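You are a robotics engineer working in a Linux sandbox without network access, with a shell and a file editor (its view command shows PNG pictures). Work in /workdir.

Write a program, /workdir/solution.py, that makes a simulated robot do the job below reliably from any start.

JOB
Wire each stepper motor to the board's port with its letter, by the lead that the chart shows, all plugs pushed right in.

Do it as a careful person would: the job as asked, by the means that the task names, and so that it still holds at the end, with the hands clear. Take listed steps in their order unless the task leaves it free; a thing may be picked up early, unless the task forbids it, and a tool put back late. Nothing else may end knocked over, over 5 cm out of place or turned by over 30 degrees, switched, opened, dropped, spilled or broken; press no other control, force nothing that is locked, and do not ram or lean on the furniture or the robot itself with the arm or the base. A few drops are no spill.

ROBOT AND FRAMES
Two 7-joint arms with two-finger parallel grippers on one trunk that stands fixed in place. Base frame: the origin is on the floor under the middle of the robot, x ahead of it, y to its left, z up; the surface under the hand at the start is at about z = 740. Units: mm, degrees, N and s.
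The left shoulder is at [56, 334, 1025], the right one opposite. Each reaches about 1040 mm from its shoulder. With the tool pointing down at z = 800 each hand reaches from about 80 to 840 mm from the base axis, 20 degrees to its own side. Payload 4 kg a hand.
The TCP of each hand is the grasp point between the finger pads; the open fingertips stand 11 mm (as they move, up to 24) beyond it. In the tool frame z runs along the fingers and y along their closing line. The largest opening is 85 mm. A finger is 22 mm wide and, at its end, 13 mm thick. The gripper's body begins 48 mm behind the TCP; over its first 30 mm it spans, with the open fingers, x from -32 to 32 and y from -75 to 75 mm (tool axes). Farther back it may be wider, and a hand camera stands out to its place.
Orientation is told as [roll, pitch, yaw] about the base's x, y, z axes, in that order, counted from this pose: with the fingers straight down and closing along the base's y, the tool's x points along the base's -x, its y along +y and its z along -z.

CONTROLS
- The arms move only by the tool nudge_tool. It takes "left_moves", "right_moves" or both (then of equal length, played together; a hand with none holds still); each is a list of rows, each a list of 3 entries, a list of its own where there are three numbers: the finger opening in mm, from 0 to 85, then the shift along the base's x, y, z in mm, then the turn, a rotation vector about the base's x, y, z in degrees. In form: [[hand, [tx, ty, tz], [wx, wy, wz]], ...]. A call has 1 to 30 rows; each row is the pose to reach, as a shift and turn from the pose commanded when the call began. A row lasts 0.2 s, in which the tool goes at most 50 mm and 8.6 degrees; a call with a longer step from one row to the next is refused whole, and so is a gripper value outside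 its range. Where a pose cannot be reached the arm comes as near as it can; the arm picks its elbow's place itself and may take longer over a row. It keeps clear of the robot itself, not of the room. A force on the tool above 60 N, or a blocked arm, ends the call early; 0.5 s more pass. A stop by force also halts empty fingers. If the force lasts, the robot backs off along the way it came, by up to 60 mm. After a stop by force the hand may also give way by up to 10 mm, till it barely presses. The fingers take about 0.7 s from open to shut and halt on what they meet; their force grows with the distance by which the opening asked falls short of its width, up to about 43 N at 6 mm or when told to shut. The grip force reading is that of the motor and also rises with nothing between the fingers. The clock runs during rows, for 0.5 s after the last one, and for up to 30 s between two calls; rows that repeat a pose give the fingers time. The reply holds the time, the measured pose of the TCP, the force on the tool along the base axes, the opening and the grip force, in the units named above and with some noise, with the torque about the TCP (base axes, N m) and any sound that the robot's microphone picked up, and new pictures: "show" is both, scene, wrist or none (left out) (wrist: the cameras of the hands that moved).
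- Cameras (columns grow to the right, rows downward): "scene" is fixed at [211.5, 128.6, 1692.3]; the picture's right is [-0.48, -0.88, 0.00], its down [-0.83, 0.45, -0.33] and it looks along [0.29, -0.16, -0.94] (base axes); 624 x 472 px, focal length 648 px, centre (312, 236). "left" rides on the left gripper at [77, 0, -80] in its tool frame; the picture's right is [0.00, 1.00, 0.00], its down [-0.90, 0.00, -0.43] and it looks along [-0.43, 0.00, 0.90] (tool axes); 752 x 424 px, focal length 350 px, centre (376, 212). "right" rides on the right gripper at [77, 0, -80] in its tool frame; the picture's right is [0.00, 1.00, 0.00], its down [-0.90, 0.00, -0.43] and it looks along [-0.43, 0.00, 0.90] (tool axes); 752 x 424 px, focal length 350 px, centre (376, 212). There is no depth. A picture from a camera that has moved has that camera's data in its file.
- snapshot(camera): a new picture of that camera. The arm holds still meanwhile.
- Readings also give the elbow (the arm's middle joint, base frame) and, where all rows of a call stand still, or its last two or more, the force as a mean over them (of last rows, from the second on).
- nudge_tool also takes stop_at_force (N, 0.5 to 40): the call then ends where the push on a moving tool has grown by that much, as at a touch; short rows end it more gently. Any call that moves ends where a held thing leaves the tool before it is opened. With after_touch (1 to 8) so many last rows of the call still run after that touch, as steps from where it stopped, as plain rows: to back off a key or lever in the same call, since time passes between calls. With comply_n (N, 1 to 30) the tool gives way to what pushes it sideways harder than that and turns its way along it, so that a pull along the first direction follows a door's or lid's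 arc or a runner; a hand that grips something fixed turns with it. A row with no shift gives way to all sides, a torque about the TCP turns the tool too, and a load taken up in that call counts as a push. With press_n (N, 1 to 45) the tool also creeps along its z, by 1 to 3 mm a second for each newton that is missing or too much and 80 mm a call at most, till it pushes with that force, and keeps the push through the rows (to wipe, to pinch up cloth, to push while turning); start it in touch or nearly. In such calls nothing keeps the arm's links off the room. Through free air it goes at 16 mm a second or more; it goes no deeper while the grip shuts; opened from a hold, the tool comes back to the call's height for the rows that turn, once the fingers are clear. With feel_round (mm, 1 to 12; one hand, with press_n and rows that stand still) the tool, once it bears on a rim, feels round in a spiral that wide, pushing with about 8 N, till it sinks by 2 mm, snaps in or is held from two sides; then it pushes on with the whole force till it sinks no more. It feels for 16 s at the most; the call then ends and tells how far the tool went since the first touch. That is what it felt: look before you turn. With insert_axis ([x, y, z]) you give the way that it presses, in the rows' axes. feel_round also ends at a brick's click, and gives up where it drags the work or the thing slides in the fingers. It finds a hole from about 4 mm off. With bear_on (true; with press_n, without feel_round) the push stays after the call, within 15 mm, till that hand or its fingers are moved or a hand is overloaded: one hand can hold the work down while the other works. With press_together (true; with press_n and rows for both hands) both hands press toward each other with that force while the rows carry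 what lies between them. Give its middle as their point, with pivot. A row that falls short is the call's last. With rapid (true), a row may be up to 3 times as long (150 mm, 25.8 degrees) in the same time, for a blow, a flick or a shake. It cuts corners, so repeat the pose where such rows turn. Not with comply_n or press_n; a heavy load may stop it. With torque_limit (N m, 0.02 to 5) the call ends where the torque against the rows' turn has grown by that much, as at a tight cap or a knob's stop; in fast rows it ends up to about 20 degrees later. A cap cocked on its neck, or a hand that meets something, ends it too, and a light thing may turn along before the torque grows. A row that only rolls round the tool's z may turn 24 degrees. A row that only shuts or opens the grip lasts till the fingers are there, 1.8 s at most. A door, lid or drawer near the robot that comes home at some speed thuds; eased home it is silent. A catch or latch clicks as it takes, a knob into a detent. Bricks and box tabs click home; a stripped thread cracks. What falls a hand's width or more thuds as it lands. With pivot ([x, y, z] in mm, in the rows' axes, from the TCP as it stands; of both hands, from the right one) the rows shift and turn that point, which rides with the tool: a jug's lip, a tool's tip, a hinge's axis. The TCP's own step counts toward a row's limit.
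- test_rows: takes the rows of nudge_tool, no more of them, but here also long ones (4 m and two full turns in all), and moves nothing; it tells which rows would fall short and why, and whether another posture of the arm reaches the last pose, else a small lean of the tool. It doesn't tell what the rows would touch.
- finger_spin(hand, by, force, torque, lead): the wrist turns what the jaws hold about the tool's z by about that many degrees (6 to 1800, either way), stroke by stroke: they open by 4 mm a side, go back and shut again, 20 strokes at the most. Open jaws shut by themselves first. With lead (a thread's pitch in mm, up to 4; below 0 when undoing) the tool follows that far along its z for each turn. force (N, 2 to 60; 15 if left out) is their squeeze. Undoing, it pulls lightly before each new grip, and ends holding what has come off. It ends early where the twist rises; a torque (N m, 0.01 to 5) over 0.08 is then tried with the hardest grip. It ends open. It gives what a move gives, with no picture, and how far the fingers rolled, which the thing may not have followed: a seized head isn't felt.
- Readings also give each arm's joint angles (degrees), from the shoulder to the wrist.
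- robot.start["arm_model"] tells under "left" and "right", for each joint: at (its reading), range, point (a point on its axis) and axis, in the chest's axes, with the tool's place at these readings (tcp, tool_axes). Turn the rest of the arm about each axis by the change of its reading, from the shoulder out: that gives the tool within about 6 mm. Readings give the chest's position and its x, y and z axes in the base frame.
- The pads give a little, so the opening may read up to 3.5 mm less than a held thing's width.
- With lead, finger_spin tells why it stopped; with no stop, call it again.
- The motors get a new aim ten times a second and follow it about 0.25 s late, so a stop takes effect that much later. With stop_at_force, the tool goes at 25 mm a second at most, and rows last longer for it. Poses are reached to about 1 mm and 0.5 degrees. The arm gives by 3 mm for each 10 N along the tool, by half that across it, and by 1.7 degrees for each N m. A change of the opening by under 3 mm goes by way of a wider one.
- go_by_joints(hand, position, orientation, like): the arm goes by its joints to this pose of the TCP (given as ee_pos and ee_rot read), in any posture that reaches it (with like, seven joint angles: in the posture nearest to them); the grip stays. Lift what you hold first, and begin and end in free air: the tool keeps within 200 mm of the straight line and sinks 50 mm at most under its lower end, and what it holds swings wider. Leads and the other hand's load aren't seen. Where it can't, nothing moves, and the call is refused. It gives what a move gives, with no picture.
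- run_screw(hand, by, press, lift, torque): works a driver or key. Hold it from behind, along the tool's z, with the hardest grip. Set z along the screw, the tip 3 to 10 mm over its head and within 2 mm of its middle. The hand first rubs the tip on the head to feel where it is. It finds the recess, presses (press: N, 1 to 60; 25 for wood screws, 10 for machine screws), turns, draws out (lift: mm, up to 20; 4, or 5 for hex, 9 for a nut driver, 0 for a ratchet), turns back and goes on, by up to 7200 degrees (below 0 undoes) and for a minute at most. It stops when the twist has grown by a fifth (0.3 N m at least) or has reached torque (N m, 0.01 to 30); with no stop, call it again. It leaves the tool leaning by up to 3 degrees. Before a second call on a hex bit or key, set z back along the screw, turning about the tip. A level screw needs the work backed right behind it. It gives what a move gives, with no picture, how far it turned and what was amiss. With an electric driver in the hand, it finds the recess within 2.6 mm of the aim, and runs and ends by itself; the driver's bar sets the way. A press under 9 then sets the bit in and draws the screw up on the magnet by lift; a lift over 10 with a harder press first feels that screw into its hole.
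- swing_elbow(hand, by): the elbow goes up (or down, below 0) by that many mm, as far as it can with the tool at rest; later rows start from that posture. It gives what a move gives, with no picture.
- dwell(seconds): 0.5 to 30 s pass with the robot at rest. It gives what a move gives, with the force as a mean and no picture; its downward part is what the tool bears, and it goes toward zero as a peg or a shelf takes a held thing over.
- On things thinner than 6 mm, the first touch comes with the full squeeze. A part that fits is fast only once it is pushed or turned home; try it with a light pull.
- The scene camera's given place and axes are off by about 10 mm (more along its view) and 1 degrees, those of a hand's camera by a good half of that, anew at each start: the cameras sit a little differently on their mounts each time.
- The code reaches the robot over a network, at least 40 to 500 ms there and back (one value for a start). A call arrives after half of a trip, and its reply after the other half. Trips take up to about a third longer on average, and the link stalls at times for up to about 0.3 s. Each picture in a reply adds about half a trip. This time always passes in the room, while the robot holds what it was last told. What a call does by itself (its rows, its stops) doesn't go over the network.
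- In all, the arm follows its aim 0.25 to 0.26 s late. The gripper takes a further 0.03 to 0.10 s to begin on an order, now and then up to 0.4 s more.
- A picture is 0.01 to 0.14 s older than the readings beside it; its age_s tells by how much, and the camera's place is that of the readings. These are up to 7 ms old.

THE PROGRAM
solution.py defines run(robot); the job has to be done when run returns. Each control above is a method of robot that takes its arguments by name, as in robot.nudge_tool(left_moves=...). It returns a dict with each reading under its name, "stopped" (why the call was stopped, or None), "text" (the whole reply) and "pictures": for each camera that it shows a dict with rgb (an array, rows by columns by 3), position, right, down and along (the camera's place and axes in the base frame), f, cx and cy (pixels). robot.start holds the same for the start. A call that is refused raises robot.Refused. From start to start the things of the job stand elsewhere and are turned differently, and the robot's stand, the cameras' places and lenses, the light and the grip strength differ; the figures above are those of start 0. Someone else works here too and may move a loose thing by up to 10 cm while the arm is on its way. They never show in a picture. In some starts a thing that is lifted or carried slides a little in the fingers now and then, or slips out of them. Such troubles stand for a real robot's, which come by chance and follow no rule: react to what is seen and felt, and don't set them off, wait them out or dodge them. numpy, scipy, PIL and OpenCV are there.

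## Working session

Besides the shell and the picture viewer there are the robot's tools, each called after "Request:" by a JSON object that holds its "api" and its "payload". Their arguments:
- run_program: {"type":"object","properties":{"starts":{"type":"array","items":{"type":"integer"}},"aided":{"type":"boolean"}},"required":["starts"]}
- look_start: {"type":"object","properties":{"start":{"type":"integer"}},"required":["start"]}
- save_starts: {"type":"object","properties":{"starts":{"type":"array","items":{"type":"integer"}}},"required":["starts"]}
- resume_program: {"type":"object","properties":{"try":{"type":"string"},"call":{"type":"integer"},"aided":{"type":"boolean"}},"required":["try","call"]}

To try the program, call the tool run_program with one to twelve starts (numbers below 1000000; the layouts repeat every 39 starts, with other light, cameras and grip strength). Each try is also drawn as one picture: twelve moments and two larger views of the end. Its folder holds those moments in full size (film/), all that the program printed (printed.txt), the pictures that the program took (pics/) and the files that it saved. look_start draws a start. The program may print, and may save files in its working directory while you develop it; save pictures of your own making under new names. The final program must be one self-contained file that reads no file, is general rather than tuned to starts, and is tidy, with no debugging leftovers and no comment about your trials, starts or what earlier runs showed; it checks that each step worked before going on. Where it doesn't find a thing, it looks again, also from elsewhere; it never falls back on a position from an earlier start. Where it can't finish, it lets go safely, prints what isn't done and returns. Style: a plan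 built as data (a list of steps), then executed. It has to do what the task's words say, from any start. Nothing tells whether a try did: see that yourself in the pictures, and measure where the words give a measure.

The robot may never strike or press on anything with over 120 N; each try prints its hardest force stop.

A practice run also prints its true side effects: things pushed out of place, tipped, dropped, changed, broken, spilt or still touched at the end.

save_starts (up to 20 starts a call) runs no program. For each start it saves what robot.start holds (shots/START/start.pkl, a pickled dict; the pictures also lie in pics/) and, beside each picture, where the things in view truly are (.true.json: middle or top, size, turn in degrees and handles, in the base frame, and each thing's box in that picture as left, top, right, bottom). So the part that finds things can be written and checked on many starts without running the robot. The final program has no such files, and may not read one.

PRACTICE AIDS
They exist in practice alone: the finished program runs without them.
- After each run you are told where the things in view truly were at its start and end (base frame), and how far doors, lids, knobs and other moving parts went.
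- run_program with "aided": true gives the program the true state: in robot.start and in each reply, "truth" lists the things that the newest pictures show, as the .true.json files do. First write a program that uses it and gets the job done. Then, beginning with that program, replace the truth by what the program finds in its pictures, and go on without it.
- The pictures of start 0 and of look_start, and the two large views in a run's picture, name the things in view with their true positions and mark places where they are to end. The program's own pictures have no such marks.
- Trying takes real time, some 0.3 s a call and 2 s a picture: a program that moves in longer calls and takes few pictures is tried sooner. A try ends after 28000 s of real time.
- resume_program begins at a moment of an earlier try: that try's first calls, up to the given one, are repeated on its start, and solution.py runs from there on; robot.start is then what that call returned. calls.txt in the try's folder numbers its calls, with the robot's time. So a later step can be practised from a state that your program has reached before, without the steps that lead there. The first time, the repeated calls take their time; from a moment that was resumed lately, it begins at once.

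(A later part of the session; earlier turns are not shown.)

```bash
cd /workdir && cat src/d_fit.py src/e_leads.py
```

```text
# ---------------------------------------------------------------- fitting shapes to the edges in pictures

def expected_edges(picture, model, pose, margin):
    """The model's edge points that the picture should show: points, pixels, normals and the step in colour."""
    view = pose.inverse() @ picture.pose
    pixels = picture.project(model.points, view)
    keep = picture.inside(pixels, margin) & (view.local(model.points)[:, 2] > 30)
    keep[keep] = model.cast(view.p, model.points[keep] - view.p)[0] > 0.997
    points, pixels, owners = model.points[keep], pixels[keep], model.owners[keep]
    along = picture.project(points + model.tangents[keep], view) - pixels
    normals = along[:, ::-1] * (1, -1) / np.maximum(np.linalg.norm(along, axis=1, keepdims=True), 1e-6)
    shades, faces = [], []
    for offset in (-0.8, 0.8, -2.0, 2.0):
        _, box, axis = model.cast(view.p, picture.rays(pixels + offset * normals, view))
        light = np.where(abs(pose.R[2, axis]) > 0.7, 1.0, 0.55)
        shades.append(np.where(box[:, None] >= 0, model.shade[box] * light[:, None], 0.8 * np.array(SHADES["bench"])))
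        faces.append(np.where(box >= 0, box * 3 + axis, -1))
    steps = shades[1] - shades[0]
    keep = (faces[0] == faces[2]) & (faces[1] == faces[3]) & ((faces[0] // 3 == owners) | (faces[1] // 3 == owners))
    keep &= np.linalg.norm(steps, axis=1) > 55
    return points[keep], pixels[keep], normals[keep], steps[keep]


def step_strength(change, steps):
    """How well changes of colour (point, place, channel) agree with each point's expected step."""
    agree = np.einsum("nkc,nc->nk", change, steps / np.linalg.norm(steps, axis=1, keepdims=True))
    return agree - 0.5 * np.sqrt(np.maximum(np.square(change).sum(-1) - agree ** 2, 0))


def match_edges(picture, model, pose, reach, search=0, in_hand=False):
    """Finds the model's edges within `reach` pixels, after the best common shift of up to `search` pixels.

    Returns the model's points, the edges' normals, the pixels found, and how many were looked for.
    """
    points, pixels, normals, steps = expected_edges(picture, model, pose, reach + 4)
    if not in_hand:
        free = np.min([sample(picture.open_view, pixels + k * normals) for k in (-reach, 0, reach)], 0) > 0.5
        points, pixels, normals, steps = points[free], pixels[free], normals[free], steps[free]
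    if len(points) == 0:
        return points, normals, pixels, 0
    if search:
        shifts = np.array(list(itertools.product(np.arange(-search, search + 0.1, 1.5), repeat=2)))
        some = slice(None, None, len(points) // 400 + 1)
        at, across = pixels[some, None] + shifts, 1.5 * normals[some, None]
        change = sample(picture.rgb, at + across) - sample(picture.rgb, at - across)
        pixels = pixels + shifts[np.clip(step_strength(change, steps[some]), -10, 50).sum(0).argmax()]
    offsets = np.arange(-reach - 1.0, reach + 1.01, 0.5)
    line = pixels[:, None] + offsets[:, None] * normals[:, None]
    profile = sum(sample(picture.rgb, line + s * normals[:, None, ::-1] * (1, -1)) for s in (-1, 0, 1)) / 3
    slope = step_strength(profile[:, 2:] - profile[:, :-2], steps)
    peaks = (slope[:, 1:-1] >= slope[:, :-2]) & (slope[:, 1:-1] > slope[:, 2:])
    nearness = np.exp(-0.5 * (offsets[2:-2] / (1.2 * reach)) ** 2)
    best, row = (slope[:, 1:-1] * peaks * nearness).argmax(1), np.arange(len(points))
    a, b, c = slope[row, best], slope[row, best + 1], slope[row, best + 2]
    shift = offsets[best + 2] + 0.25 * (a - c) / np.minimum(a - 2 * b + c, -1e-6)
    good = peaks[row, best] & (b > np.maximum(0.05 * np.linalg.norm(steps, axis=1), 4.0))
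    return points[good], normals[good], (pixels + shift[:, None] * normals)[good], len(points)


def edge_errors(picture, pose, match):
    points, normals, found, _ = match
    return ((picture.project(pose(points)) - found) * normals).sum(1)


def agreement(picture, pose, match):
    """The share of the edges looked for that lie where the pose puts them."""
    return float(np.sum(abs(edge_errors(picture, pose, match)) < 1.0)) / max(match[3], 12)


def solve(errors, start, prior):
    """Robust least squares on pixel errors, with a Gaussian prior given as its scaled residuals."""
    def residuals(x):
        e = errors(x)
        return np.r_[0.7 * np.sign(e) * np.sqrt(np.log1p((e / 0.7) ** 2)), prior(x)]
    return least_squares(residuals, start, diff_step=None, max_nfev=15).x


def fit_pose(pictures, model, pose, spread, search=0, in_hand=False):
    """Refines a thing's pose, trusted to `spread` along and about its own axes; also each picture's agreement."""
    x, spread = np.zeros(6), np.asarray(spread, float)
    for reach in (3, 2, 2):
        matches = [match_edges(p, model, pose.nudged(x), reach, search, in_hand) for p in pictures]
        x = solve(lambda x: np.concatenate([edge_errors(p, pose.nudged(x), m) for p, m in zip(pictures, matches)]),
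                  x, lambda x: x / spread)
        search = 0
    return pose.nudged(x), [agreement(p, pose.nudged(x), m) for p, m in zip(pictures, matches)]


def spot_rig(pictures, centre, extent, cell, yaws):
    """Rough pose of the rig in the pictures' frame, from its plan view of wood, orange and circuit board."""
    xs, ys = (np.arange(c - extent, c + extent, cell) for c in centre)
    grid = np.stack(np.meshgrid(xs, ys, [22.0], indexing="ij"), -1)[:, :, 0]
    seen = sum(sample(np.dstack([p.masks[k] for k in ("wood", "orange", "circuit")]), p.project(grid)) for p in pictures)
    seen = np.sqrt(cv2.GaussianBlur(seen, (0, 0), 1.0))
    half = int(290 / cell)
    span = np.arange(-half, half + 1) * cell
    around = np.stack(np.meshgrid(span, span, [0.0], indexing="ij"), -1)[:, :, 0]
    best = (-1.0, None)
    for yaw in yaws:
        x, y, _ = np.moveaxis(flat_pose(0, 0, 0, yaw).local(around), -1, 0)
        plank = (abs(x) < 240) & (y > -4) & (y < 98)
        circuit = (abs(x) < 81) & (y > 10) & (y < 92)
        mounts = (abs(abs(abs(x) - 160) - 35) < 26) & (y > 5) & (y < 58)
        plan = np.dstack([plank & ~circuit & ~mounts, mounts, circuit]).astype(np.float32)
        margin = (abs(x) < 270) & (y > -35) & (y < 130)
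        plan -= margin[..., None] * plan.sum((0, 1)) / margin.sum()
        match = cv2.matchTemplate(seen, plan, cv2.TM_CCORR) / np.square(plan).sum()
        i, j = np.unravel_index(match.argmax(), match.shape)
        if match[i, j] > best[0]:
            best = (float(match[i, j]), flat_pose(xs[i + half], ys[j + half], 0, yaw))
    return best


def calibrate(sight, pictures):
    """Fits the rig's pose and the camera's mounting to the pictures, of which the last is new; their agreements."""
    for reach, search in ((5, 21), (5, 0), (3, 0), (2, 0)):
        rig = sight.rig
        matches = [match_edges(p, RIG, Pose(), reach, search if p is pictures[-1] else 0) for p in pictures]

        def errors(x):
            sight.rig, sight.mount = rig @ flat_pose(x[0], x[1], 0, x[2]), x[3:]
            return np.concatenate([edge_errors(p, Pose(), m) for p, m in zip(pictures, matches)]) / (reach / 2)

        errors(solve(errors, np.r_[0, 0, 0, sight.mount], lambda x: x[3:] / (5, 5, 7, 0.6, 0.6, 0.6)))
    return [agreement(p, Pose(), m) for p, m in zip(pictures, matches)]


# ---------------------------------------------------------------- finding the leads

TRACE_STEP = 8.0


@dataclass
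class Plug:
    colour: str
    pose: Pose
    score: float                # 0 where it is only supposed from its cable's end
    cable: np.ndarray = None    # points along its half of the lead, from the boot on

    @property
    def yaw(self):
        """Its heading, counted so that turning it to 90 never takes the wrist past its stop."""
        return wrap(heading(self.pose.R[:, 0]) - 90) + 90

    @property
    def roll(self):
        """0 where it lies flat, 90 where it lies on its side."""
        return float(np.degrees(np.arctan2(abs(self.pose.R[2, 1]), abs(self.pose.R[2, 2]))))

    @property
    def socket(self):
        """The socket that it is in, right in or not."""
        x, y, z = self.pose.p
        index = int(np.argmin(abs(np.array(SOCKET_X) - x)))
        is_in = abs(x - SOCKET_X[index]) < 5 and abs(z - SOCKET_Z) < 6 and -24 < y < -6 and abs(self.yaw - 90) < 20
        return index if is_in and self.score else None

    @property
    def is_home(self):
        return self.socket is not None and self.pose.p[1] > SEATED_Y - 2.0

    def body_points(self):
        return self.pose(list(itertools.product(np.linspace(-10, 18, 8), (-5.5, 0, 5.5), (-4.5, 4.5))))


def plug_seeds(picture, colour):
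    """Pixels where a patch of the colour, over the work area, is too wide to be a cable."""
    mask = cv2.morphologyEx(picture.masks[colour].astype(np.uint8), cv2.MORPH_CLOSE, np.ones((3, 3), np.uint8))
    width = cv2.GaussianBlur(cv2.distanceTransform(mask, cv2.DIST_L2, 5), (0, 0), 1.5)
    rows, columns = np.nonzero((width >= cv2.dilate(width, np.ones((9, 9), np.uint8))) & (width > 1.5))
    pixels = np.stack([columns, rows], 1).astype(float)
    places = picture.on_level(pixels, 10.0)
    half_width = width[rows, columns] * picture.pose.local(places)[:, 2] / picture.f
    keep = (half_width > 3.2) & (half_width < 20) & (abs(places[:, 0]) < 420) & (places[:, 1] < 90) & (places[:, 1] > -330)
    return pixels[keep][np.argsort(-half_width[keep])][:8]


def plug_likeness(pictures, colour, places, yaws):
    """How much the pictures look like a level plug at each place (rows) with each yaw (columns)."""
    parts = ((colour, 1.0, list(itertools.product((-9, -4.5, 0, 4.5, 9), (-4.5, 0, 4.5), (6,))) + [(-7, 0, -3), (7, 0, -3)]),
             (colour, -0.6, list(itertools.product((-8, 0, 8), (-13, 13), (0,))) + [(18, -4, 0), (18, 4, 0)]),
             ("white", 0.4, list(itertools.product((15.5, 18), (-1.5, 1.5), (2,)))),
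             ("black", 0.4, [(-15.5, 0, 1.5), (-18, 0, 1.5)]))
    turns = np.array([turn((0, 0, yaw)) for yaw in yaws])
    score = 0.0
    for name, weight, points in parts:
        spots = places[:, None, None] + np.einsum("aij,nj->ani", turns, np.array(points, float))
        score = score + weight * evidence(pictures, [p.masks[name] for p in pictures], spots, 0.3).mean(-1)
    return score


def search_plug(pictures, colour, centres, radius):
    """The likeliest level pose of a plug near any of some places, and its likeness."""
    for step, yaws in ((radius / 2, np.arange(0, 360, 15.0)), (1.0, np.arange(-12, 12.1, 4.0))):
        if step == 1.0:
            yaws, offsets = yaws + yaw, itertools.product(np.arange(-3, 3.1), np.arange(-3, 3.1), (-4, -2, 0, 2, 4))
        else:
            offsets = itertools.product(step * np.arange(-2, 3), step * np.arange(-2, 3), (0,))
        places = (centres[:, None] + np.array(list(offsets))).reshape(-1, 3)
        places = np.unique(np.maximum(places, (-np.inf, -np.inf, PLUG_HALF[2])), axis=0)
        score = plug_likeness(pictures, colour, places, yaws) - 0.002 * places[:, 2:]
        i, j = np.unravel_index(score.argmax(), score.shape)
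        centres, yaw = places[i:i + 1], yaws[j]
    return flat_pose(*centres[0], yaw), float(score[i, j])


def fit_plug(pictures, colour, level):
    """A plug's pose from a rough level one, as it lies flat or on its side, and each picture's agreement."""
    fits = [fit_pose(pictures, PLUGS[colour], level.nudged((0, 0, 0, roll, 0, 0)), (3, 3, 3, 5, 5, 5)) for roll in (0, 90)]
    return fits[1] if np.mean(fits[1][1]) > np.mean(fits[0][1]) + 0.03 else fits[0]


def find_plugs(pictures, colour):
    """Both plugs of one colour, or none."""
    found = []
    for picture in pictures:
        for pixel in plug_seeds(picture, colour):
            if any(s > 1.2 and np.linalg.norm(picture.project(p.p) - pixel) < 12 for p, s in found):
                continue
            centres = np.array([picture.on_level(pixel, z) for z in (6.5, 13, 20, 27, 34, SOCKET_Z, 47, 56)])
            found.append(search_plug(pictures, colour, centres, 5.0))
    plugs = []
    for level, score in sorted(found, key=lambda f: -f[1]):
        if score > 0.85 and len(plugs) < 2 and all(np.linalg.norm(level.p - p.pose.p) > 16 for p in plugs):
            plugs.append(Plug(colour, fit_plug(pictures, colour, level)[0], score))
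    for plug in plugs:
        plug.cable = trace_cable(pictures, plug, CABLE_LENGTH / len(plugs))
    if len(plugs) == 1:
        line, middle = plugs[0].cable, len(plugs[0].cable) // 2
        end = flat_pose(*line[-1, :2], PLUG_HALF[2], heading(line[-1] - line[-3])).nudged((-BOOT_END, 0, 0, 0, 0, 0))
        plugs[0].cable = line[:middle + 1]
        plugs.append(Plug(colour, end, 0.0, line[:middle - 1:-1]))
    return plugs


def trace_cable(pictures, plug, length):
    """Follows a cable in space from a plug's boot, by a beam search over smooth curves."""
    layers = [cv2.GaussianBlur(p.masks[plug.colour], (0, 0), 1.6) for p in pictures]
    paths, scores = plug.pose([(BOOT_END, 0, 0)])[None], np.zeros(1)
    back = -plug.pose.R[:, 0]
    angles = np.array([[np.arctan2(back[1], back[0]), np.arcsin(back[2])]])
    bends = np.radians(list(itertools.product((-22, -14, -8, -3, 0, 3, 8, 14, 22), (-8, 0, 8))))
    for _ in range(int(np.ceil(length / TRACE_STEP))):
        parent = np.repeat(np.arange(len(paths)), len(bends))
        bend = np.tile(bends, (len(paths), 1))
        yaw, pitch = (angles[parent] + bend).T
        last = paths[parent, -1]
        pitch = np.maximum(pitch, np.arcsin(np.clip((CABLE_RADIUS - last[:, 2]) / TRACE_STEP, -1, 1)))
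        ahead = last + TRACE_STEP * np.stack([np.cos(yaw) * np.cos(pitch), np.sin(yaw) * np.cos(pitch), np.sin(pitch)], 1)
        seen = evidence(pictures, layers, np.stack([ahead, (ahead + last) / 2]), 0.3).mean(0)
        score = scores[parent] + seen - 1.2 * bend[:, 0] ** 2 - 2.5 * bend[:, 1] ** 2 - 0.003 * ahead[:, 2]
        order = np.argsort(-score)
        cells = np.round(np.c_[ahead / (1.5, 1.5, 2.5), yaw / 0.12][order]).astype(int)
        order = order[np.sort(np.unique(cells, axis=0, return_index=True)[1])[:150]]
        paths = np.concatenate([paths[parent[order]], ahead[order, None]], 1)
        scores, angles = score[order], np.stack([yaw, pitch], 1)[order]
    return paths[0]


def densely(points, count=4):
    at = np.arange((len(points) - 1) * count + 1) / count
    return np.stack([np.interp(at, np.arange(len(points)), points[:, k]) for k in range(3)], 1)


def lead_points(plugs):
    """Points, each good for a cable's radius, that fill the given plugs and their cables."""
    return np.concatenate([np.zeros((0, 3))] + [part for p in plugs for part in (densely(p.cable), p.body_points())])


def lies_under(pictures, lower, upper):
    """Whether the lead with the plugs `lower` passes under the one with the plugs `upper` more than over it."""
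    votes = 0.0
    for a, b in itertools.product(lower, upper):
        mine, other = (densely(np.r_[p.pose([(15, 0, 0), (0, 0, 0)]), p.cable], 6) for p in (a, b))
        gaps = np.linalg.norm(mine[:, None, :2] - other[None, :, :2], axis=2)
        spots = mine[gaps.min(1) < 1.5]
        if len(spots):
            shown = [evidence(pictures, [p.masks[q.colour] for p in pictures], spots, 0.0).mean() for q in (a, b)]
            votes += shown[1] - shown[0]
    return votes > 0.15
```

```bash
cd /workdir && cat src/f_read.py src/g_arm.py
```

```text
# ---------------------------------------------------------------- reading the labels and the chart

LETTERS = "XYZE"
STROKES = {
    "X": (((-1, -1), (1, 1)), ((-1, 1), (1, -1))),
    "Y": (((-1, 1), (0, -0.15), (1, 1)), ((0, -0.15), (0, -1))),
    "Z": (((-0.9, 1), (0.9, 1), (-0.9, -1), (0.9, -1)),),
    "E": (((0.85, 1), (-0.8, 1), (-0.8, -1), (0.85, -1)), ((-0.8, 0), (0.75, 0))),
}
LEGEND_Z = 76.0
CHART_SLOPE = 58.0


@lru_cache
def letter_template(letter):
    """The letter, dark on light and 24 pixels high."""
    image = np.full((31, 29), 255, np.uint8)
    for stroke in STROKES[letter]:
        cv2.polylines(image, [np.round(np.array(stroke) * (8.5, -10.5) + (14, 15)).astype(np.int32)], False, 0, 3)
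    return cv2.GaussianBlur(image.astype(np.float32), (0, 0), 1.8)


def letter_scores(pictures, centre, right, up, height):
    """How like each letter the print at a place is, as a mean that favours the pictures that show it large."""
    total, weight = np.zeros(len(LETTERS)), 1e-3
    across, down = np.meshgrid(np.arange(-18, 19) * height / 24, np.arange(-19, 20) * height / 24)
    points = np.asarray(centre, float) + across[..., None] * right - down[..., None] * up
    for picture in pictures:
        pixels = picture.project(points)
        facing = (picture.pose.p - centre) @ np.cross(right, up) > 0
        if facing and sample(picture.open_view, pixels).min() > 0.5:
            patch = sample(picture.rgb, pixels).mean(-1)
            size = cv2.contourArea(pixels[[0, 0, -1, -1], [0, -1, -1, 0]].astype(np.float32))
            total += size * np.array([cv2.matchTemplate(patch, letter_template(c), cv2.TM_CCOEFF_NORMED).max() for c in LETTERS])
            weight += size
    return total / weight


def assign_letters(places, scores):
    """Which place bears which letter, given each place's scores; None unless the reading is plain."""
    scores = np.array(scores)
    orders = sorted(itertools.permutations(range(len(LETTERS))), key=lambda o: -scores[range(len(o)), o].sum())
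    best, second = (scores[range(len(order)), order] for order in orders[:2])
    trace("   letters", orders[0], best.round(2), round(best.sum() - second.sum(), 2))  #DBG
    if best.min() < 0.4 or best.sum() - second.sum() < 0.1:
        return None
    return {LETTERS[k]: place for k, place in zip(orders[0], places)}


def read_motors(pictures):
    """The socket of each letter's motor, from the labels on the motors' fronts."""
    right = np.array([1.0, 0, 0])
    return assign_letters(MOTORS, [letter_scores(pictures, (SOCKET_X[k], 11.9, 58), right, UP, 11.5) for k in MOTORS])


def read_ports(pictures):
    """The socket of each letter's port, from the labels on top of the ports."""
    right, up = np.eye(3)[:2]
    return assign_letters(PORTS, [letter_scores(pictures, (SOCKET_X[k], 8.2, 48.9), right, up, 9.2) for k in PORTS])


def find_swatch(picture, colour):
    """The legend's square of a colour: the lowest such square on the chart behind the rig."""
    _, _, stats, centres = cv2.connectedComponentsWithStats(picture.masks[colour].astype(np.uint8))
    squares = []
    for (_, _, wide, high, area), pixel in zip(stats[1:], centres[1:]):
        place = picture.on_level(pixel, LEGEND_Z)
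        side = np.sqrt(area) * picture.pose.local(place)[2] / picture.f
        if 110 < place[1] < 330 and 12 < side < 22 and area > 0.6 * max(wide, high) ** 2:
            squares.append(place)
    return min(squares, key=lambda place: place[1], default=None)


def read_chart(pictures):
    """The colour of each letter's lead, from the letter that follows each swatch in the chart's legend."""
    readings = {colour: [np.zeros(len(LETTERS))] for colour in COLOURS}
    for picture in pictures:
        swatches = {c: place for c in COLOURS if (place := find_swatch(picture, c)) is not None}
        if len(swatches) < 2:
            continue
        right = unit(max(swatches.values(), key=lambda s: s[0]) - min(swatches.values(), key=lambda s: s[0]))
        up = turn(CHART_SLOPE * right) @ np.cross(UP, right)
        for colour, place in swatches.items():
            readings[colour].append(letter_scores([picture], place + 17 * right, right, up, 10.4))
    return assign_letters(COLOURS, [max(readings[colour], key=max) for colour in COLOURS])


# ---------------------------------------------------------------- moving the arm

WORKING_POSTURE = [0, 45, -40, 60, -150, -80, 0]    # the wrist bent backward, so that it can roll both ways
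REACH = (275.0, 718.0)                              # from the shoulder to the wrist
ROWS_A_CALL = 28


class Setback(Exception):
    """A step did not do what it should."""


class Outdated(Exception):
    """The leads no longer lie as the plan took them to."""


def tool_turn(yaw, lean=0.0, roll=0.0):
    """Fingers down and the camera behind them as seen along `yaw`; the hand leans back, and to the right."""
    return Rotation.from_euler("xyz", (roll, -lean, yaw), degrees=True).as_matrix() @ TOOL_DOWN


def stated_pose(reading, hand):
    roll, pitch, yaw = reading[hand + "_ee_rot"]
    return Pose(reading[hand + "_ee_pos"], tool_turn(yaw, -pitch, roll))


def in_steps(start, way, step, swing=8.0):
    """Poses along straight lines through the way's poses, at most `step` mm and `swing` degrees apart."""
    poses = []
    for last, pose in zip([start] + way, way):
        distance, angle = last.gap(pose)
        count = int(max(distance / step, angle / swing)) + 1
        poses += [last.toward(pose, k / count) for k in range(1, count + 1)]
    return poses


def as_rows(start, poses, opening):
    return [[float(opening), (p.p - start.p).tolist(), turn_of(p.R @ start.R.T).tolist()] for p in poses]


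class Arm:
    """The right arm and its camera.  Poses are those of the TCP in the rig frame."""

    def __init__(self, robot):
        self.robot, self.reading, self.sight = robot, robot.start, Sight()
        self.opening, self.sounds, self.first_pictures = 85.0, [], dict(robot.start["pictures"])
        self.chest = Pose(robot.start["chest position"], np.transpose(robot.start["chest axes"]))

    @property
    def pose(self):
        return self.sight.rig.inverse() @ stated_pose(self.reading, "right")

    @property
    def width(self):
        return self.reading["right_opening"]

    @property
    def in_posture(self):
        joints = self.reading["right_joint angles"]
        return abs(joints[4]) > 80 and joints[5] < 0

    def note(self, reading):
        """Takes in a reply; whether its call ran to the end."""
        self.reading = reading
        self.sounds += [line for line in reading["text"].lower().splitlines() if line.startswith("heard")]
        debug_call(self)  #DBG
        return not reading["stopped"]

    def heard(self, sound):
        return any(sound in line for line in self.sounds)

    def reaches(self, pose, margin=0.0):
        wrist = (self.sight.rig @ pose)((0, 0, -WRIST_BEHIND_TCP))
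        return REACH[0] + margin < np.linalg.norm(wrist - self.chest((56, -334, 0))) < REACH[1] - margin

    def can_follow(self, way):
        start = stated_pose(self.reading, "right")
        poses = in_steps(start, [self.sight.rig @ pose for pose in way], 600, 100)
        return "every row is in reach" in self.robot.test_rows(right_moves=as_rows(start, poses, self.opening))["text"]

    def move(self, way, step=45.0, opening=None, settle=0, show=False, **options):
        """Goes through the poses, then stands for `settle` rows; whether nothing stopped it."""
        self.opening = self.opening if opening is None else opening
        start = stated_pose(self.reading, "right")
        poses = in_steps(start, [self.sight.rig @ pose for pose in way], step)
        poses += poses[-1:] * settle
        while poses:
            part, poses = poses[:ROWS_A_CALL], poses[ROWS_A_CALL:]
            shown = {"show": "wrist"} if show and not poses else {}
            if not self.note(self.robot.nudge_tool(right_moves=as_rows(start, part, self.opening), **shown, **options)):
                return False
            start = part[-1]
        return True

    def go(self, way, **options):
        """A move that has to arrive."""
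        if not self.move(way, **options):
            raise Setback(f"the arm stopped on its way ({self.reading['stopped']})")
        distance, angle = self.pose.gap(way[-1])
        if distance > 8 or angle > 4:
            raise Setback("the arm fell short of its aim")

    def look(self, way, holding=False, **options):
        """Goes along the way and takes a picture at its end."""
        self.go(way, settle=2, show=True, **options)
        return Picture(self.reading["pictures"]["right"], self.sight, self.opening, holding)

    def take_posture(self, pose):
        """Goes to a pose in free air by the joints, into the posture for the work."""
        aim = self.sight.rig @ pose
        angles = Rotation.from_matrix(aim.R @ TOOL_DOWN).as_euler("xyz", degrees=True)
        try:
            self.note(self.robot.go_by_joints(hand="right", position=aim.p.tolist(), orientation=angles.tolist(),
                                              like=WORKING_POSTURE))
        except self.robot.Refused as refusal:
            raise Setback(f"the arm cannot take its posture ({refusal})")

    def viewpoint(self, eye, yaw, lean):
        """The pose that puts the camera at `eye`, drawn back toward the shoulder as far as the reach asks."""
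        R = tool_turn(yaw, lean)
        pose = Pose(np.asarray(eye, float) - R @ CAMERA_IN_TOOL.p, R)
        outward = self.sight.rig.R.T @ unit((self.sight.rig(pose.p) - self.chest((56, -334, 0))) * (1, 1, 0))
        shifts = sorted(np.arange(-200, 201, 10.0), key=abs)
        return next((p for p in (pose.shifted(s * outward) for s in shifts) if self.reaches(p, 10)), pose)

    def park_other_hand(self):
        """Swings the left hand out to its own side, clear of the right arm and of its camera's view."""
        start = stated_pose(self.reading, "left")
        way = [start.shifted((0, 0, max(0, 1120 - start.p[2]))), Pose((380, 420, 1160), tool_turn(40)),
               Pose((170, 640, 1160), tool_turn(80))]
        self.note(self.robot.nudge_tool(left_moves=as_rows(start, in_steps(start, way, 48), 85)))
        if stated_pose(self.reading, "left").gap(way[-1])[0] > 60:
            raise Setback("the left hand did not get out of the way")
```

```bash
cd /workdir && cat src/h_grasp.py
```

```text
# ---------------------------------------------------------------- choosing grasps and ways

CARRY_Z = 62.0
HOVER = 42.0
STAND_OFF_Y = -34.0
WRIST_YAWS = (-68, 248)
ON_SIDE = 50.0
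FREE_AREA = np.array([(-250, -210), (230, -75)])    # corners of where a plug is easy to take
KEEP_OUT = [((327, -135, -9), (700, 30, 22), "bench", ""), ((360, -135, -9), (700, 30, 175), "bench", "")] \
    + [((-700, 118 + 0.6 * z, -9), (700, 500, z + 45), "bench", "") for z in range(0, 270, 45)]


@dataclass
class Scene:
    """The leads as last seen."""
    pictures: list
    plugs: list

    def of(self, colour):
        return [plug for plug in self.plugs if plug.colour == colour]

    def other_end(self, plug):
        return next((other for other in self.of(plug.colour) if other is not plug), None)

    def wired(self):
        """The plugs of the leads that are in at both ends."""
        return [plug for plug in self.plugs if all(end.socket is not None for end in self.of(plug.colour))]

    def without_loose_leads(self, but):
        return Scene(self.pictures, self.wired() + self.of(but))

    @cached_property
    def fixed(self):
        """What the hand must not touch: the rig, the plugs in it, and the bench's space beside and behind it."""
        seated = [block(SOCKET_X[plug.socket], 7.5, -38, 0, 33, 47, "black") for plug in self.plugs if plug.is_home]
        return Model([box[:3] + ("",) for box in rig_boxes()] + KEEP_OUT + seated)

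    def around(self, plug, own):
        """Points of all the leads but this plug's half of one, and the given points of that."""
        points = np.r_[lead_points([other for other in self.plugs if other is not plug]), own]
        points[points[:, 2] < 5.0, 2] = CABLE_RADIUS
        return points


@dataclass
class Grasp:
    plug: Plug
    pose: Pose          # of the TCP as the fingers shut
    opening: float      # on the way down
    cost: float
    along: float = 0.0  # how far behind the plug it takes the cable; 0 for the plug itself

    @property
    def spot(self):
        return self.pose((0, 0, finger_reach(15)))

    def above(self, height):
        return self.pose.nudged((0, 0, -height, 0, 0, 0))


def pose_over(point, R, opening, floor):
    """The TCP with the tool's axis through the point and the fingertips' lowest corner at `floor`."""
    lowest = 11 * abs(R[2, 0]) + (opening / 2 + 9) * abs(R[2, 1])
    depth = (floor + lowest - point[2]) / R[2, 2]
    return Pose(point + (depth - finger_reach(15)) * R[:, 2], R)


def finger_room(pose, opening, points):
    """How far the points of leads stay outside the space that the fingers pass through."""
    q = pose.local(points)
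    q = q[q[:, 2] < finger_reach(15) + CABLE_RADIUS + 0.3]
    beside = abs(q[:, 1]) - opening / 2 - np.interp(finger_reach(15) - q[:, 2], (0, 8), (9, 13))
    return float(np.maximum(abs(q[:, 0]) - 11, beside).min(initial=50.0)) - CABLE_RADIUS


def hand_clear(scene, poses, opening):
    return not any(scene.fixed.meets(pose(hand_points(opening)), 1.5) for pose in poses)


def workable(arm, scene, grasps):
    """Those of the grasps that are in reach and keep the hand clear of the rig, the best first."""
    for grasp in sorted(grasps, key=lambda g: g.cost):
        if arm.reaches(grasp.pose) and hand_clear(scene, [grasp.pose, grasp.above(HOVER)], grasp.opening):
            yield grasp


def plug_grasps(arm, scene, plug, rolls=(0, -9, 9), backs=(3.5, 6.5), leans=(0, 8, 16, 24), turns=(0,)):
    """Grasps across a plug's body whose fingers miss the other leads."""
    others, grasps = scene.around(plug, densely(plug.cable[7:])), []
    floors = {max(low, plug.pose.p[2] - 6.0) for low in (1.0, 4.8)}
    for about, lean, roll, back, floor, opening in itertools.product(turns, leans, rolls, backs, floors, (24, 20)):
        yaw = wrap(plug.yaw + about - 90) + 90
        pose = pose_over(plug.pose((-back, 0, 0)), tool_turn(yaw, lean, roll), opening, floor)
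        depth = finger_reach(15) - pose.local(plug.pose.p)[2]
        room = finger_room(pose, opening, others)
        cost = abs(lean - 10) / 12 + abs(roll) / 4 + abs(back - 3.5) / 3 + (24 - opening) / 4 + about / 120 \
            + max(0, 2.5 - depth) / 2 + max(0, 4 - room)
        if plug.score and room > 0.5 and depth > -4.0 and WRIST_YAWS[0] < yaw < WRIST_YAWS[1]:
            grasps.append(Grasp(plug, pose, opening, cost))
    return workable(arm, scene, grasps)


def cable_grasps(arm, scene, plug):
    """Grasps of a plug's half of the cable where it lies low, with the fingertips on the bench."""
    others, line, grasps = scene.around(plug, plug.body_points()), densely(plug.cable, 2), []
    for k, about, lean, opening in itertools.product(range(1, len(line) - 2, 2), (0, 180), (0, 15, 30), (18, 11)):
        along, yaw = k * TRACE_STEP / 2, wrap(heading(line[k - 1] - line[k + 1]) + about - 90) + 90
        pose = pose_over(line[k], tool_turn(yaw, lean), opening, 0.0)
        room = finger_room(pose, opening, others)
        if line[k, 2] < 11 and room > -0.5 and WRIST_YAWS[0] < yaw < WRIST_YAWS[1]:
            cost = 1.5 + along / 40 + lean / 15 + abs(yaw - 90) / 200 + (18 - opening) / 5 + max(0, 5 - room) / 2
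            grasps.append(Grasp(plug, pose, opening, cost, along))
    return workable(arm, scene, grasps)


def held_pose(plug, grasp_pose):
    """The plug's pose in the tool frame once the pads have squared it up between them."""
    pose = grasp_pose.inverse() @ plug.pose
    ahead = unit(pose.R[:, 0] * (1, 0, 1))
    across = np.array([0, -np.sign(ahead[0]), 0])
    return Pose(pose.p * (1, 0, 1), np.stack([ahead, across, np.cross(ahead, across)], 1))


def before_socket(socket, grip, y, z=SOCKET_Z):
    """The TCP that holds the plug level and in line with a socket."""
    return flat_pose(SOCKET_X[socket], y, z, 90) @ grip.inverse()


def way_up_and_out(start, point):
    """Lifts a held point over the other leads and takes it out from the rig."""
    lifted = start.shifted((0, 0, CARRY_Z - point[2]))
    return [lifted, lifted.shifted((0, min(0, -45 - point[1]), 0))]


def way_to_socket(start, grip, socket):
    return way_up_and_out(start, start(grip.p)) + [before_socket(socket, grip, y, z) for y, z in
                                                   ((-66, CARRY_Z), (-46, 54), (STAND_OFF_Y, SOCKET_Z))]


def grasps_for_socket(arm, scene, plug, socket):
    """The grasps from which the plug can go straight into the socket, each with the whole way."""
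    if plug.roll > 30:
        return
    for grasp in plug_grasps(arm, scene, plug):
        grip = held_pose(plug, grasp.pose)
        way = [] if plug.socket == socket else way_to_socket(grasp.pose, grip, socket)
        way.append(before_socket(socket, grip, SEATED_Y + 2))
        if all(arm.reaches(pose) for pose in way) and hand_clear(scene, in_steps(way[0], way[1:3], 40, 20), 15):
            yield grasp, way


def beyond(points, area=FREE_AREA):
    return np.linalg.norm(points - np.clip(points, *area), axis=-1)


def nearest(spots, points):
    """How far each spot is from the nearest of the points, as seen from above."""
    return np.linalg.norm(spots[..., None, :2] - points[:, :2], axis=-1).min(-1, initial=999.0)


def shifts_to_free(scene, plug, grasp, least):
    """Level shifts of the held part of a lead that move its plug by `least` or more, to where it lies free.

    Held near by, the plug goes along with the hand; held from afar, it trails behind it.  The best few are given,
    with their costs.
    """
    shifts = np.array(list(itertools.product(np.arange(-160, 161, 20.0), repeat=2)))
    start, held, end = plug.pose.p[:2], grasp.spot[:2], scene.other_end(plug)
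    along = grasp.along if grasp.plug is plug else CABLE_LENGTH - grasp.along
    span = start - held - shifts
    slack = np.linalg.norm(start - held) / np.maximum(np.linalg.norm(span, axis=1, keepdims=True), 1.0)
    stiff = np.clip(1.5 - along / 80, 0, 1)
    places = start + stiff * shifts - (1 - stiff) * span * np.maximum(0, 1 - slack)
    others = lead_points([p for p in scene.plugs if p.colour != plug.colour])[::2]
    passed = held + np.linspace(0, 1, 9)[:, None, None] * shifts
    costs = np.linalg.norm(shifts, axis=1) / 80 + beyond(places) / 6 + np.maximum(0, beyond(held + shifts) - 30) / 3 \
        + np.maximum(0, 45 - nearest(places, others)) / 6 + np.maximum(0, 28 - nearest(held + shifts, others)) / 15 \
        + 5.0 * (nearest(passed, lead_points(scene.wired())[::4]).min(0) < 13)
    if end.socket is not None:
        anchor = np.array([SOCKET_X[end.socket], -70])
        tether = max(np.linalg.norm(held - anchor), CABLE_LENGTH - along - 85)
        costs += np.maximum(0, np.linalg.norm(held + shifts - anchor, axis=1) - tether) / 2
    elif grasp.plug is plug:
        onward = unit(end.pose.p[:2] - held)
        pushed = end.pose.p[:2] + np.maximum(0, shifts @ onward)[:, None] * onward
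        costs += np.maximum(0, beyond(pushed) - max(beyond(end.pose.p[:2]), 40)) / 6
    useful = np.linalg.norm(places - start, axis=1) >= least
    return [(costs[k], np.r_[shifts[k], 0]) for k in np.argsort(costs) if useful[k]][:3]


def any_plug_grasps(arm, scene, plug):
    """A few grasps of a loose plug that only have to hold it, however it then sits in the fingers."""
    grasps = plug_grasps(arm, scene, plug, (0, -9, 9, -16, 16, -22, 22), (3.5, 7, -2), (0, 10, 22, 34), (0, 180))
    return list(itertools.islice(grasps, 3 if plug.socket is None else 0))


def shifting_moves(arm, scene, plug):
    """Ways to take a lead by a plug or by its cable and lay it down elsewhere: cost, grasp, way."""
    for holder in scene.of(plug.colour):
        spots = {}
        for grasp in cable_grasps(arm, scene, holder):
            spots.setdefault(grasp.along // 24, grasp)
        for grasp in list(spots.values()) + any_plug_grasps(arm, scene, holder):
            swing = turn((0, 0, np.clip(plug.yaw, -35, 215) - plug.yaw if holder is plug else 0))
            laid = Pose(grasp.spot + swing @ (grasp.pose.p - grasp.spot) + UP, swing @ grasp.pose.R)
            for cost, shift in shifts_to_free(scene, plug, grasp, 25):
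                way = [laid.shifted(shift + (CARRY_Z - 15) * UP), laid.shifted(shift)]
                yield grasp.cost + cost + 3 * (holder is not plug), grasp, way


def rolling_moves(arm, scene, plug):
    """Ways to roll a lead that lies on its side over by one of its plugs, far enough to tip the other one too."""
    for holder in [end for end in scene.of(plug.colour) if end.roll > ON_SIDE]:
        for grasp, side in itertools.product(any_plug_grasps(arm, scene, holder), (-1, 1)):
            held, axis = grasp.pose.local(holder.pose.p), side * unit(holder.pose.R[:, 0] * (1, 1, 0))
            for cost, shift in shifts_to_free(scene, holder, grasp, 0):
                spot = np.r_[holder.pose.p[:2], 75.0] + shift
                way = [Pose(spot - R @ held, R) for R in (turn(angle * axis) @ grasp.pose.R for angle in (0, 74, 60))]
                way.append(way[-1].shifted((1.5 - way[-1](hand_points(grasp.opening))[:, 2].min()) * UP))
                yield grasp.cost + cost - 3 * way[-1].R[1, 2], grasp, way


def moves_to_free(arm, scene, plug):
    """Moves after which the plug should be easy to take: grasps, each with its whole way, the best first."""
    for moves in (rolling_moves, shifting_moves):
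        for cost, grasp, way in sorted(moves(arm, scene, plug), key=lambda move: move[0]):
            way = way_up_and_out(grasp.pose, grasp.spot) + way
            ends = way + [way[-1].nudged((0, 0, -50, 0, 0, 0))]
            if all(arm.reaches(pose) for pose in ends) and hand_clear(scene, in_steps(way[0], ends[1:], 40, 20), grasp.opening):
                trace("   option", round(cost, 2), round(grasp.cost, 2), grasp.plug is plug, grasp.along, debug_tool(grasp.pose), "->", debug_tool(way[-1]))  #DBG
                yield grasp, way


def is_ready(arm, scene, plug, socket):
    """Whether the plug can be taken as it lies and go straight into the socket."""
    return any(grasps_for_socket(arm, scene, plug, socket))
```

```bash
cd /workdir && cat src/i_steps.py src/j_plan.py
```

```text
# ---------------------------------------------------------------- the steps

SEARCH_PLACES = ((450, -330, 1130), (480, -60, 1130), (430, 150, 1130))    # of the TCP, in the base frame
OVERVIEW = ((0, -140, 340), 90, 0)                                         # the camera's place, the yaw and the lean
RIG_VIEWS = (((0, -115, 250), 140, 0), ((-150, -110, 190), 90, 12), ((-50, -105, 250), 35, 0), ((140, -120, 190), 90, 15))
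CHART_VIEWS = (((0, -70, 260), 90, 24), ((-70, -50, 270), 90, 22), ((70, -90, 230), 90, 30),
               ((-130, -70, 220), 90, 22), ((130, -70, 220), 90, 22))
LEAD_VIEWS = (((-120, -205, 340), 90, -3), ((0, -275, 300), 90, 8), ((130, -205, 340), 90, -3))
MORE_LEAD_VIEWS = (((210, -190, 300), 60, 0), ((0, -190, 230), 90, 10), ((-220, -190, 300), 120, 0))
SAFE_Z = 125.0


@dataclass
class Job:
    arm: Arm
    rig_pictures: list = field(default_factory=list)
    wiring: dict = field(default_factory=dict)      # socket: colour
    names: dict = field(default_factory=dict)       # socket: what it is called
    scene: Scene = None                             # None once anything may have been moved
    grip: Pose = None                               # of what the fingers hold, in the tool frame
    failures: Counter = field(default_factory=Counter)
    moves: Counter = field(default_factory=Counter)

    def partner(self, socket):
        return next(s for s, colour in self.wiring.items() if colour == self.wiring[socket] and s != socket)

    def plug_for(self, socket):
        """The plug that is in a socket or is to go there: a lead's left plug goes into its left socket."""
        plugs, partner = self.scene.of(self.wiring[socket]), self.partner(socket)
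        fitting = [plug for plug in plugs if plug.socket == socket] or [plug for plug in plugs if plug.socket != partner]
        return max(fitting, key=lambda plug: np.sign(socket - partner) * plug.pose((20, 0, 0))[0], default=None)


def park_left_hand(job):
    job.arm.park_other_hand()


def find_rig(job):
    """Finds the rig roughly: in the first pictures, or else by looking over the bench."""
    arm, sight = job.arm, job.arm.sight
    sight.rig, sight.mount = Sight().rig, np.zeros(6)
    first, places = arm.first_pictures, [Pose(sight.rig.local(place), tool_turn(0)) for place in SEARCH_PLACES]
    pictures = [Picture(first.pop(name), sight) for name in ("left", "right") if name in first]
    while True:
        score, rig = spot_rig(pictures, (600, 0), 950, 8.0, np.arange(-180, 0, 3.0)) if pictures else (0, None)
        trace("NOTE rig", round(score, 2))  #DBG
        if score > 0.25:
            sight.rig = sight.rig @ rig
            return
        if not places:
            raise Setback("the rig is not in view")
        pictures.append(arm.look([places.pop(0)], opening=85))


def measure_rig(job):
    """Fits the rig's pose and the camera's mounting to pictures from several sides."""
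    arm, sight = job.arm, job.arm.sight
    overview = arm.viewpoint(*OVERVIEW)
    arm.take_posture(overview)
    pictures = [arm.look([overview], opening=85)]
    sight.rig = sight.rig @ spot_rig(pictures, (0, 0), 330, 3.0, np.arange(-5, 5.1, 1))[1]
    agreements = calibrate(sight, pictures)
    for view in RIG_VIEWS:
        if agreements[-1] < 0.5:
            break
        pictures.append(arm.look([arm.viewpoint(*view)]))
        agreements = calibrate(sight, pictures)
    trace("calibrated", np.round(agreements, 2), sight.rig.p.round(2), round(heading(sight.rig.R[:, 0]), 2), sight.mount.round(2))  #DBG
    if min(agreements) < 0.5:
        raise Setback("the rig's shape does not fit the pictures")
    job.rig_pictures = pictures


def read_wiring(job):
    """Reads the chart and the letters on the motors and ports: which colour goes into which socket."""
    pictures = []
    for view in CHART_VIEWS:
        pictures.append(job.arm.look([job.arm.viewpoint(*view)], opening=85))
        colours, labels = read_chart(pictures), [read(job.rig_pictures + pictures) for read in (read_motors, read_ports)]
        if colours and all(labels):
            for letter, (kind, sockets) in itertools.product(LETTERS, zip(("motor", "port"), labels)):
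                job.wiring[sockets[letter]], job.names[sockets[letter]] = colours[letter], f"{kind} {letter}"
            return
    raise Setback("the chart or a label cannot be read")


def rise(arm, height=SAFE_Z):
    """The way straight up to where the hand passes over everything."""
    return [arm.pose.shifted((0, 0, max(0.0, height - arm.pose.p[2])))]


def survey(job):
    """Sees how the leads lie now, from three places, and from others while a plug is missing or doubtful."""
    arm = job.arm
    if job.scene is not None:
        return
    if not arm.in_posture:
        arm.move(rise(arm, 2 * SAFE_Z))
        arm.take_posture(arm.viewpoint(*OVERVIEW))
    order = 1 if arm.pose.p[0] < 0 else -1
    pictures = [arm.look(rise(arm) + [arm.viewpoint(*view)], opening=85) for view in LEAD_VIEWS[::order]]
    leads = {colour: find_plugs(pictures, colour) for colour in COLOURS}
    for view in MORE_LEAD_VIEWS[::order]:
        doubtful = [colour for colour in COLOURS if min([plug.score for plug in leads[colour]], default=0) < 1.1]
        if doubtful:
            trace("NOTE doubtful", doubtful)  #DBG
            pictures.append(arm.look([arm.viewpoint(*view)]))
            leads.update({colour: find_plugs(pictures, colour) for colour in doubtful})
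    job.scene = Scene(pictures, [plug for plugs in leads.values() for plug in plugs])
    debug_scene(job)  #DBG


def first_in_reach(job, options, skip=0):
    """The first grasp, with its way, that the arm can follow from here; after failures a later one."""
    options = list(itertools.islice(options, 12))
    for grasp, way in options[skip:] + options[:skip]:
        if job.arm.can_follow([grasp.above(HOVER + 60), grasp.pose] + way):
            return grasp, way
        trace("NOTE out of reach", debug_tool(grasp.pose))  #DBG
    raise Setback("the arm cannot reach the lead")


def look_closer(job, grasp):
    """Hovers over the grasp and sets it right by a close picture; the lead has to lie where it was seen."""
    arm, plug, scene, job.scene = job.arm, grasp.plug, job.scene, None
    picture = arm.look([grasp.above(HOVER + 60), grasp.above(HOVER)], opening=grasp.opening)
    if grasp.along:
        across = np.arange(-4, 4.1, 0.5)[:, None] * unit(grasp.pose.R[:, 1] * (1, 1, 0))
        stretch = plug.cable[int(grasp.along / TRACE_STEP):][:4]
        shown = evidence([picture], [picture.masks[plug.colour]], across[:, None] + densely(stretch), 0.0).mean(1)
        trace("closer cable", plug.colour, shown.round(1))  #DBG
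        if shown.max() < 0.3:
            raise Setback(f"the {plug.colour} lead is no longer where it lay")
        grasp.pose = grasp.pose.shifted(np.average(across, 0, shown ** 2))
        return
    level, likeness = search_plug([picture], plug.colour, plug.pose.p[None], 4.0)
    pose, agreements = fit_pose(scene.pictures + [picture], PLUGS[plug.colour], plug.pose, (2, 2, 2, 4, 4, 4))
    trace("closer", plug.colour, round(likeness, 2), np.round(level.gap(plug.pose), 1), np.round(agreements, 2), debug_pose(pose))  #DBG
    if likeness < 0.85 or agreements[-1] < 0.35:
        raise Setback(f"the {plug.colour} plug is no longer where it lay")
    if plug.roll < 10 and pose.p[2] < 8.0 and abs(pose.R[2, 0]) < 0.1:
        pose = flat_pose(*pose.p[:2], PLUG_HALF[2], heading(pose.R[:, 0]))
    grasp.pose, plug.pose = grasp.pose.shifted((pose.p - plug.pose.p) * (1, 1, 0)), pose


def take(job, grasp, widths):
    """Looks, goes down feeling for anything in the way, and shuts the fingers on something that wide."""
    arm = job.arm
    trace("grasp", grasp.plug.colour, debug_tool(grasp.pose), grasp.opening, grasp.along, round(grasp.cost, 2))  #DBG
    look_closer(job, grasp)
    arm.go([grasp.above(24)], step=20)
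    arm.move([grasp.above(-1.5 if grasp.along else 0)], step=5, stop_at_force=6)
    if arm.pose.gap(grasp.pose)[0] > 4.5:
        raise Setback("the fingers met something on the way down")
    arm.move([arm.pose], opening=0, settle=2)
    if not widths[0] < arm.width < widths[1]:
        raise Setback(f"the fingers shut to {arm.width} mm")
    job.grip = Pose((0, 0, finger_reach(15))) if grasp.along else held_pose(grasp.plug, arm.pose)


def carry(job, way, step=25.0, **options):
    """A move with something in the fingers, which has to stay there."""
    width = job.arm.width
    arrived = job.arm.move(way, step=step, **options)
    if job.arm.width < 0.6 * width - 0.5:
        job.grip = None
        raise Setback("the lead slipped out of the fingers")
    if not arrived or job.arm.pose.gap(way[-1])[0] > 8:
        raise Setback(f"the arm stopped on its way ({job.arm.reading['stopped']})")


def check_grip(job, colour):
    """Fits the held plug in the newest picture, since it may have slid in the fingers."""
    arm = job.arm
    picture = Picture(arm.reading["pictures"]["right"], arm.sight, 15.0, True)
    pose, agreements = fit_pose([picture], HELD_PLUGS[colour], arm.pose @ job.grip, (0.7, 0.05, 0.5, 2, 2, 0.1), 12, True)
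    grip = arm.pose.inverse() @ pose
    trace("in hand", debug_pose(job.grip.inverse() @ grip), np.round(agreements, 2), grip.p.round(1))  #DBG
    if agreements[0] > 0.4:
        job.grip = grip


def push_home(job):
    """Pushes the held plug into the socket before it till it snaps; where it bears on the rim, feels for the slot."""
    arm = job.arm

    def depth():
        return arm.pose(job.grip.p)[1]

    def is_in():
        return arm.heard("snap") or depth() > SEATED_Y - 1.5

    arm.sounds.clear()
    trace("lined up", debug_pose(arm.pose @ job.grip))  #DBG
    arm.move([arm.pose.shifted((0, 40, 0))], step=3, stop_at_force=22)
    trace("pushed", debug_pose(arm.pose @ job.grip), arm.sounds)  #DBG
    if not is_in():
        arm.move([arm.pose], settle=2, press_n=20, feel_round=4, insert_axis=arm.sight.rig.R[:, 1].tolist())
        trace("felt", debug_pose(arm.pose @ job.grip), arm.sounds)  #DBG
    if not is_in():
        arm.move([arm.pose.shifted((0, STAND_OFF_Y - depth(), 0))], step=10)
        raise Setback("the plug did not go in")


def let_go(job, opening):
    """Opens the fingers a little and draws them off along their length."""
    arm, job.grip = job.arm, None
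    arm.move([arm.pose], opening=opening, settle=1)
    arm.move([arm.pose.nudged((0, 0, -50, 0, 0, 0))], step=20)


def lay_free(job, socket):
    """Moves a plug that cannot be taken as it lies to where it can, flat on the bench."""
    arm = job.arm
    grasp, way = first_in_reach(job, moves_to_free(arm, job.scene, job.plug_for(socket)), job.failures[socket])
    trace("move", debug_tool(way[-1]))  #DBG
    take(job, grasp, (1.0, 9.0) if grasp.along else (11.0, 21.0))
    job.moves[socket] += 1
    carry(job, way[:-1] + [way[-1].shifted(12 * UP)])
    arm.move(way[-1:], step=5, stop_at_force=5)
    let_go(job, max(18, grasp.opening))
    lifted = rise(arm, 100)[0]
    arm.go([lifted, Pose(lifted.p, way[2].R)])


def connect(job, socket):
    """Picks up the socket's plug and pushes it right in."""
    arm, plug = job.arm, job.plug_for(socket)
    if plug is None or not is_ready(arm, job.scene, plug, socket):
        raise Outdated
    was_in = plug.socket == socket
    grasp, _ = first_in_reach(job, grasps_for_socket(arm, job.scene, plug, socket))
    take(job, grasp, (13.9, 17.0))
    if not was_in:
        carry(job, way_to_socket(arm.pose, job.grip, socket), settle=2, show=True)
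        check_grip(job, plug.colour)
        for y in (-28.0, -23.0):
            carry(job, [before_socket(socket, job.grip, y)], step=10)
    push_home(job)
    let_go(job, 24)


def recover(job):
    """After a setback: lays down what the fingers hold, away from the rig, and lifts the hand clear."""
    arm = job.arm
    if job.grip is not None:
        _, y, z = arm.pose(job.grip.p)
        out = arm.pose.shifted((0, min(0, -100 - y), 0))
        arm.move([out, out.shifted((0, 0, min(0, 24 - z)))], step=20)
        arm.move([arm.pose.shifted((0, 0, 7.0 - arm.pose(job.grip.p)[2]))], step=5, stop_at_force=4)
    if arm.pose.p[2] < SAFE_Z - 10:
        let_go(job, max(24, arm.opening))


def clear_hand(job):
    arm = job.arm
    arm.go(rise(arm) + [arm.viewpoint(*OVERVIEW)], opening=85)


# ---------------------------------------------------------------- the plan

MOST_PLANS = 40
MOST_FAILURES = 8       # at one socket
MOST_MOVES = 6          # of one plug


@dataclass
class Step:
    action: object
    arguments: tuple = ()


PREPARATION = [Step(park_left_hand), Step(find_rig), Step(measure_rig), Step(read_wiring)]


def open_sockets(job):
    home = {(plug.socket, plug.colour) for plug in job.scene.plugs if plug.is_home}
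    return [socket for socket, colour in job.wiring.items() if (socket, colour) not in home]


def wiring_order(job, sockets, ready, blocked):
    """The sockets, lead by lead.

    A lead that lies near the rig or on others goes early, before wired ones can cover it, and one that only loose
    leads are in the way of goes late.  The port's plug goes first only where that does not shove the rest of the
    lead off the work area.
    """
    scene, colours = job.scene, {job.wiring[socket] for socket in sockets}

    def turn_in_lead(socket):
        far_end = SOCKET_X[socket] + 275 * np.sign(job.partner(socket) - socket)
        shoves = job.partner(socket) in sockets and abs(far_end) > 300
        return (job.failures[socket] + job.moves[socket]) // 3 + shoves, socket not in ready, socket not in MOTORS

    def turn_of_lead(colour):
        mine, plugs = sorted((s for s in sockets if job.wiring[s] == colour), key=turn_in_lead), scene.of(colour)
        covers = sum(lies_under(scene.pictures, plugs, scene.of(other)) for other in colours - {colour})
        distance = -max(plug.pose.p[1] for plug in plugs)
        return turn_in_lead(mine[0])[0], mine[0] in blocked, len(mine), distance > 60, covers, distance

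    turns = {colour: turn_of_lead(colour) for colour in colours}
    trace("turns", {c: np.round(t).astype(int).tolist() for c, t in turns.items()}, ready, blocked)  #DBG
    return sorted(sockets, key=lambda socket: (turns[job.wiring[socket]], job.wiring[socket], turn_in_lead(socket)))


def wiring_plan(job):
    """The steps that are left, from the leads as they lie.

    Plugs that lie on their side or against the rig are laid free before anything else.  After that the plan begins
    with the first socket that can be worked on.
    """
    arm, scene = job.arm, job.scene
    plugs = {s: job.plug_for(s) for s in open_sockets(job) if job.plug_for(s) and job.failures[s] < MOST_FAILURES}
    ready = {s for s, plug in plugs.items() if is_ready(arm, scene, plug, s)}
    blocked = {s for s in set(plugs) - ready if is_ready(arm, scene.without_loose_leads(job.wiring[s]), plugs[s], s)}
    order = wiring_order(job, list(plugs), ready, blocked)
    urgent = [s for s in order if s not in ready | blocked and job.moves[s] + job.failures[s] < 2
              and (plugs[s].roll > ON_SIDE or plugs[s].pose.p[1] > -60)]
    for socket in urgent + order:
        awkward = socket not in ready or job.failures[socket] > 2 * job.moves[socket] + 2
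        if awkward and job.moves[socket] < MOST_MOVES and any(moves_to_free(arm, scene, plugs[socket])):
            return [Step(lay_free, (socket,)), Step(survey)]
        if socket in ready:
            return [step for s in order[order.index(socket):] for step in (Step(connect, (s,)), Step(survey))]
    return []


def execute(job, plan):
    """Carries out the steps in their order, up to the first that fails; whether all worked."""
    for step in plan:
        trace("STEP", step.action.__name__, step.arguments)  #DBG
        try:
            step.action(job, *step.arguments)
        except Outdated:
            return False
        except (Setback, job.arm.robot.Refused) as setback:
            print(f"{step.action.__name__}{list(step.arguments) or ''}: {setback}")
            trace("SETBACK", setback)  #DBG
            job.failures.update(step.arguments)
            recover(job)
            return False
    return True


def report(job):
    if job.scene is None:
        print("Not done: the wiring could not be carried out and checked.")
    elif open_sockets(job):
        print("Not done:", ", ".join(f"the {job.wiring[socket]} plug in {job.names[socket]}" for socket in open_sockets(job)))
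    else:
        print("All eight plugs are right in.")


def run(robot):
    job = Job(Arm(robot))
    if any(execute(job, PREPARATION) for _ in range(3)):
        for _ in range(MOST_PLANS):
            plan = wiring_plan(job) if job.scene else [Step(survey)]
            if not plan:
                break
            execute(job, plan)
        execute(job, [Step(survey)])
        execute(job, [Step(clear_hand)])
    report(job)
```

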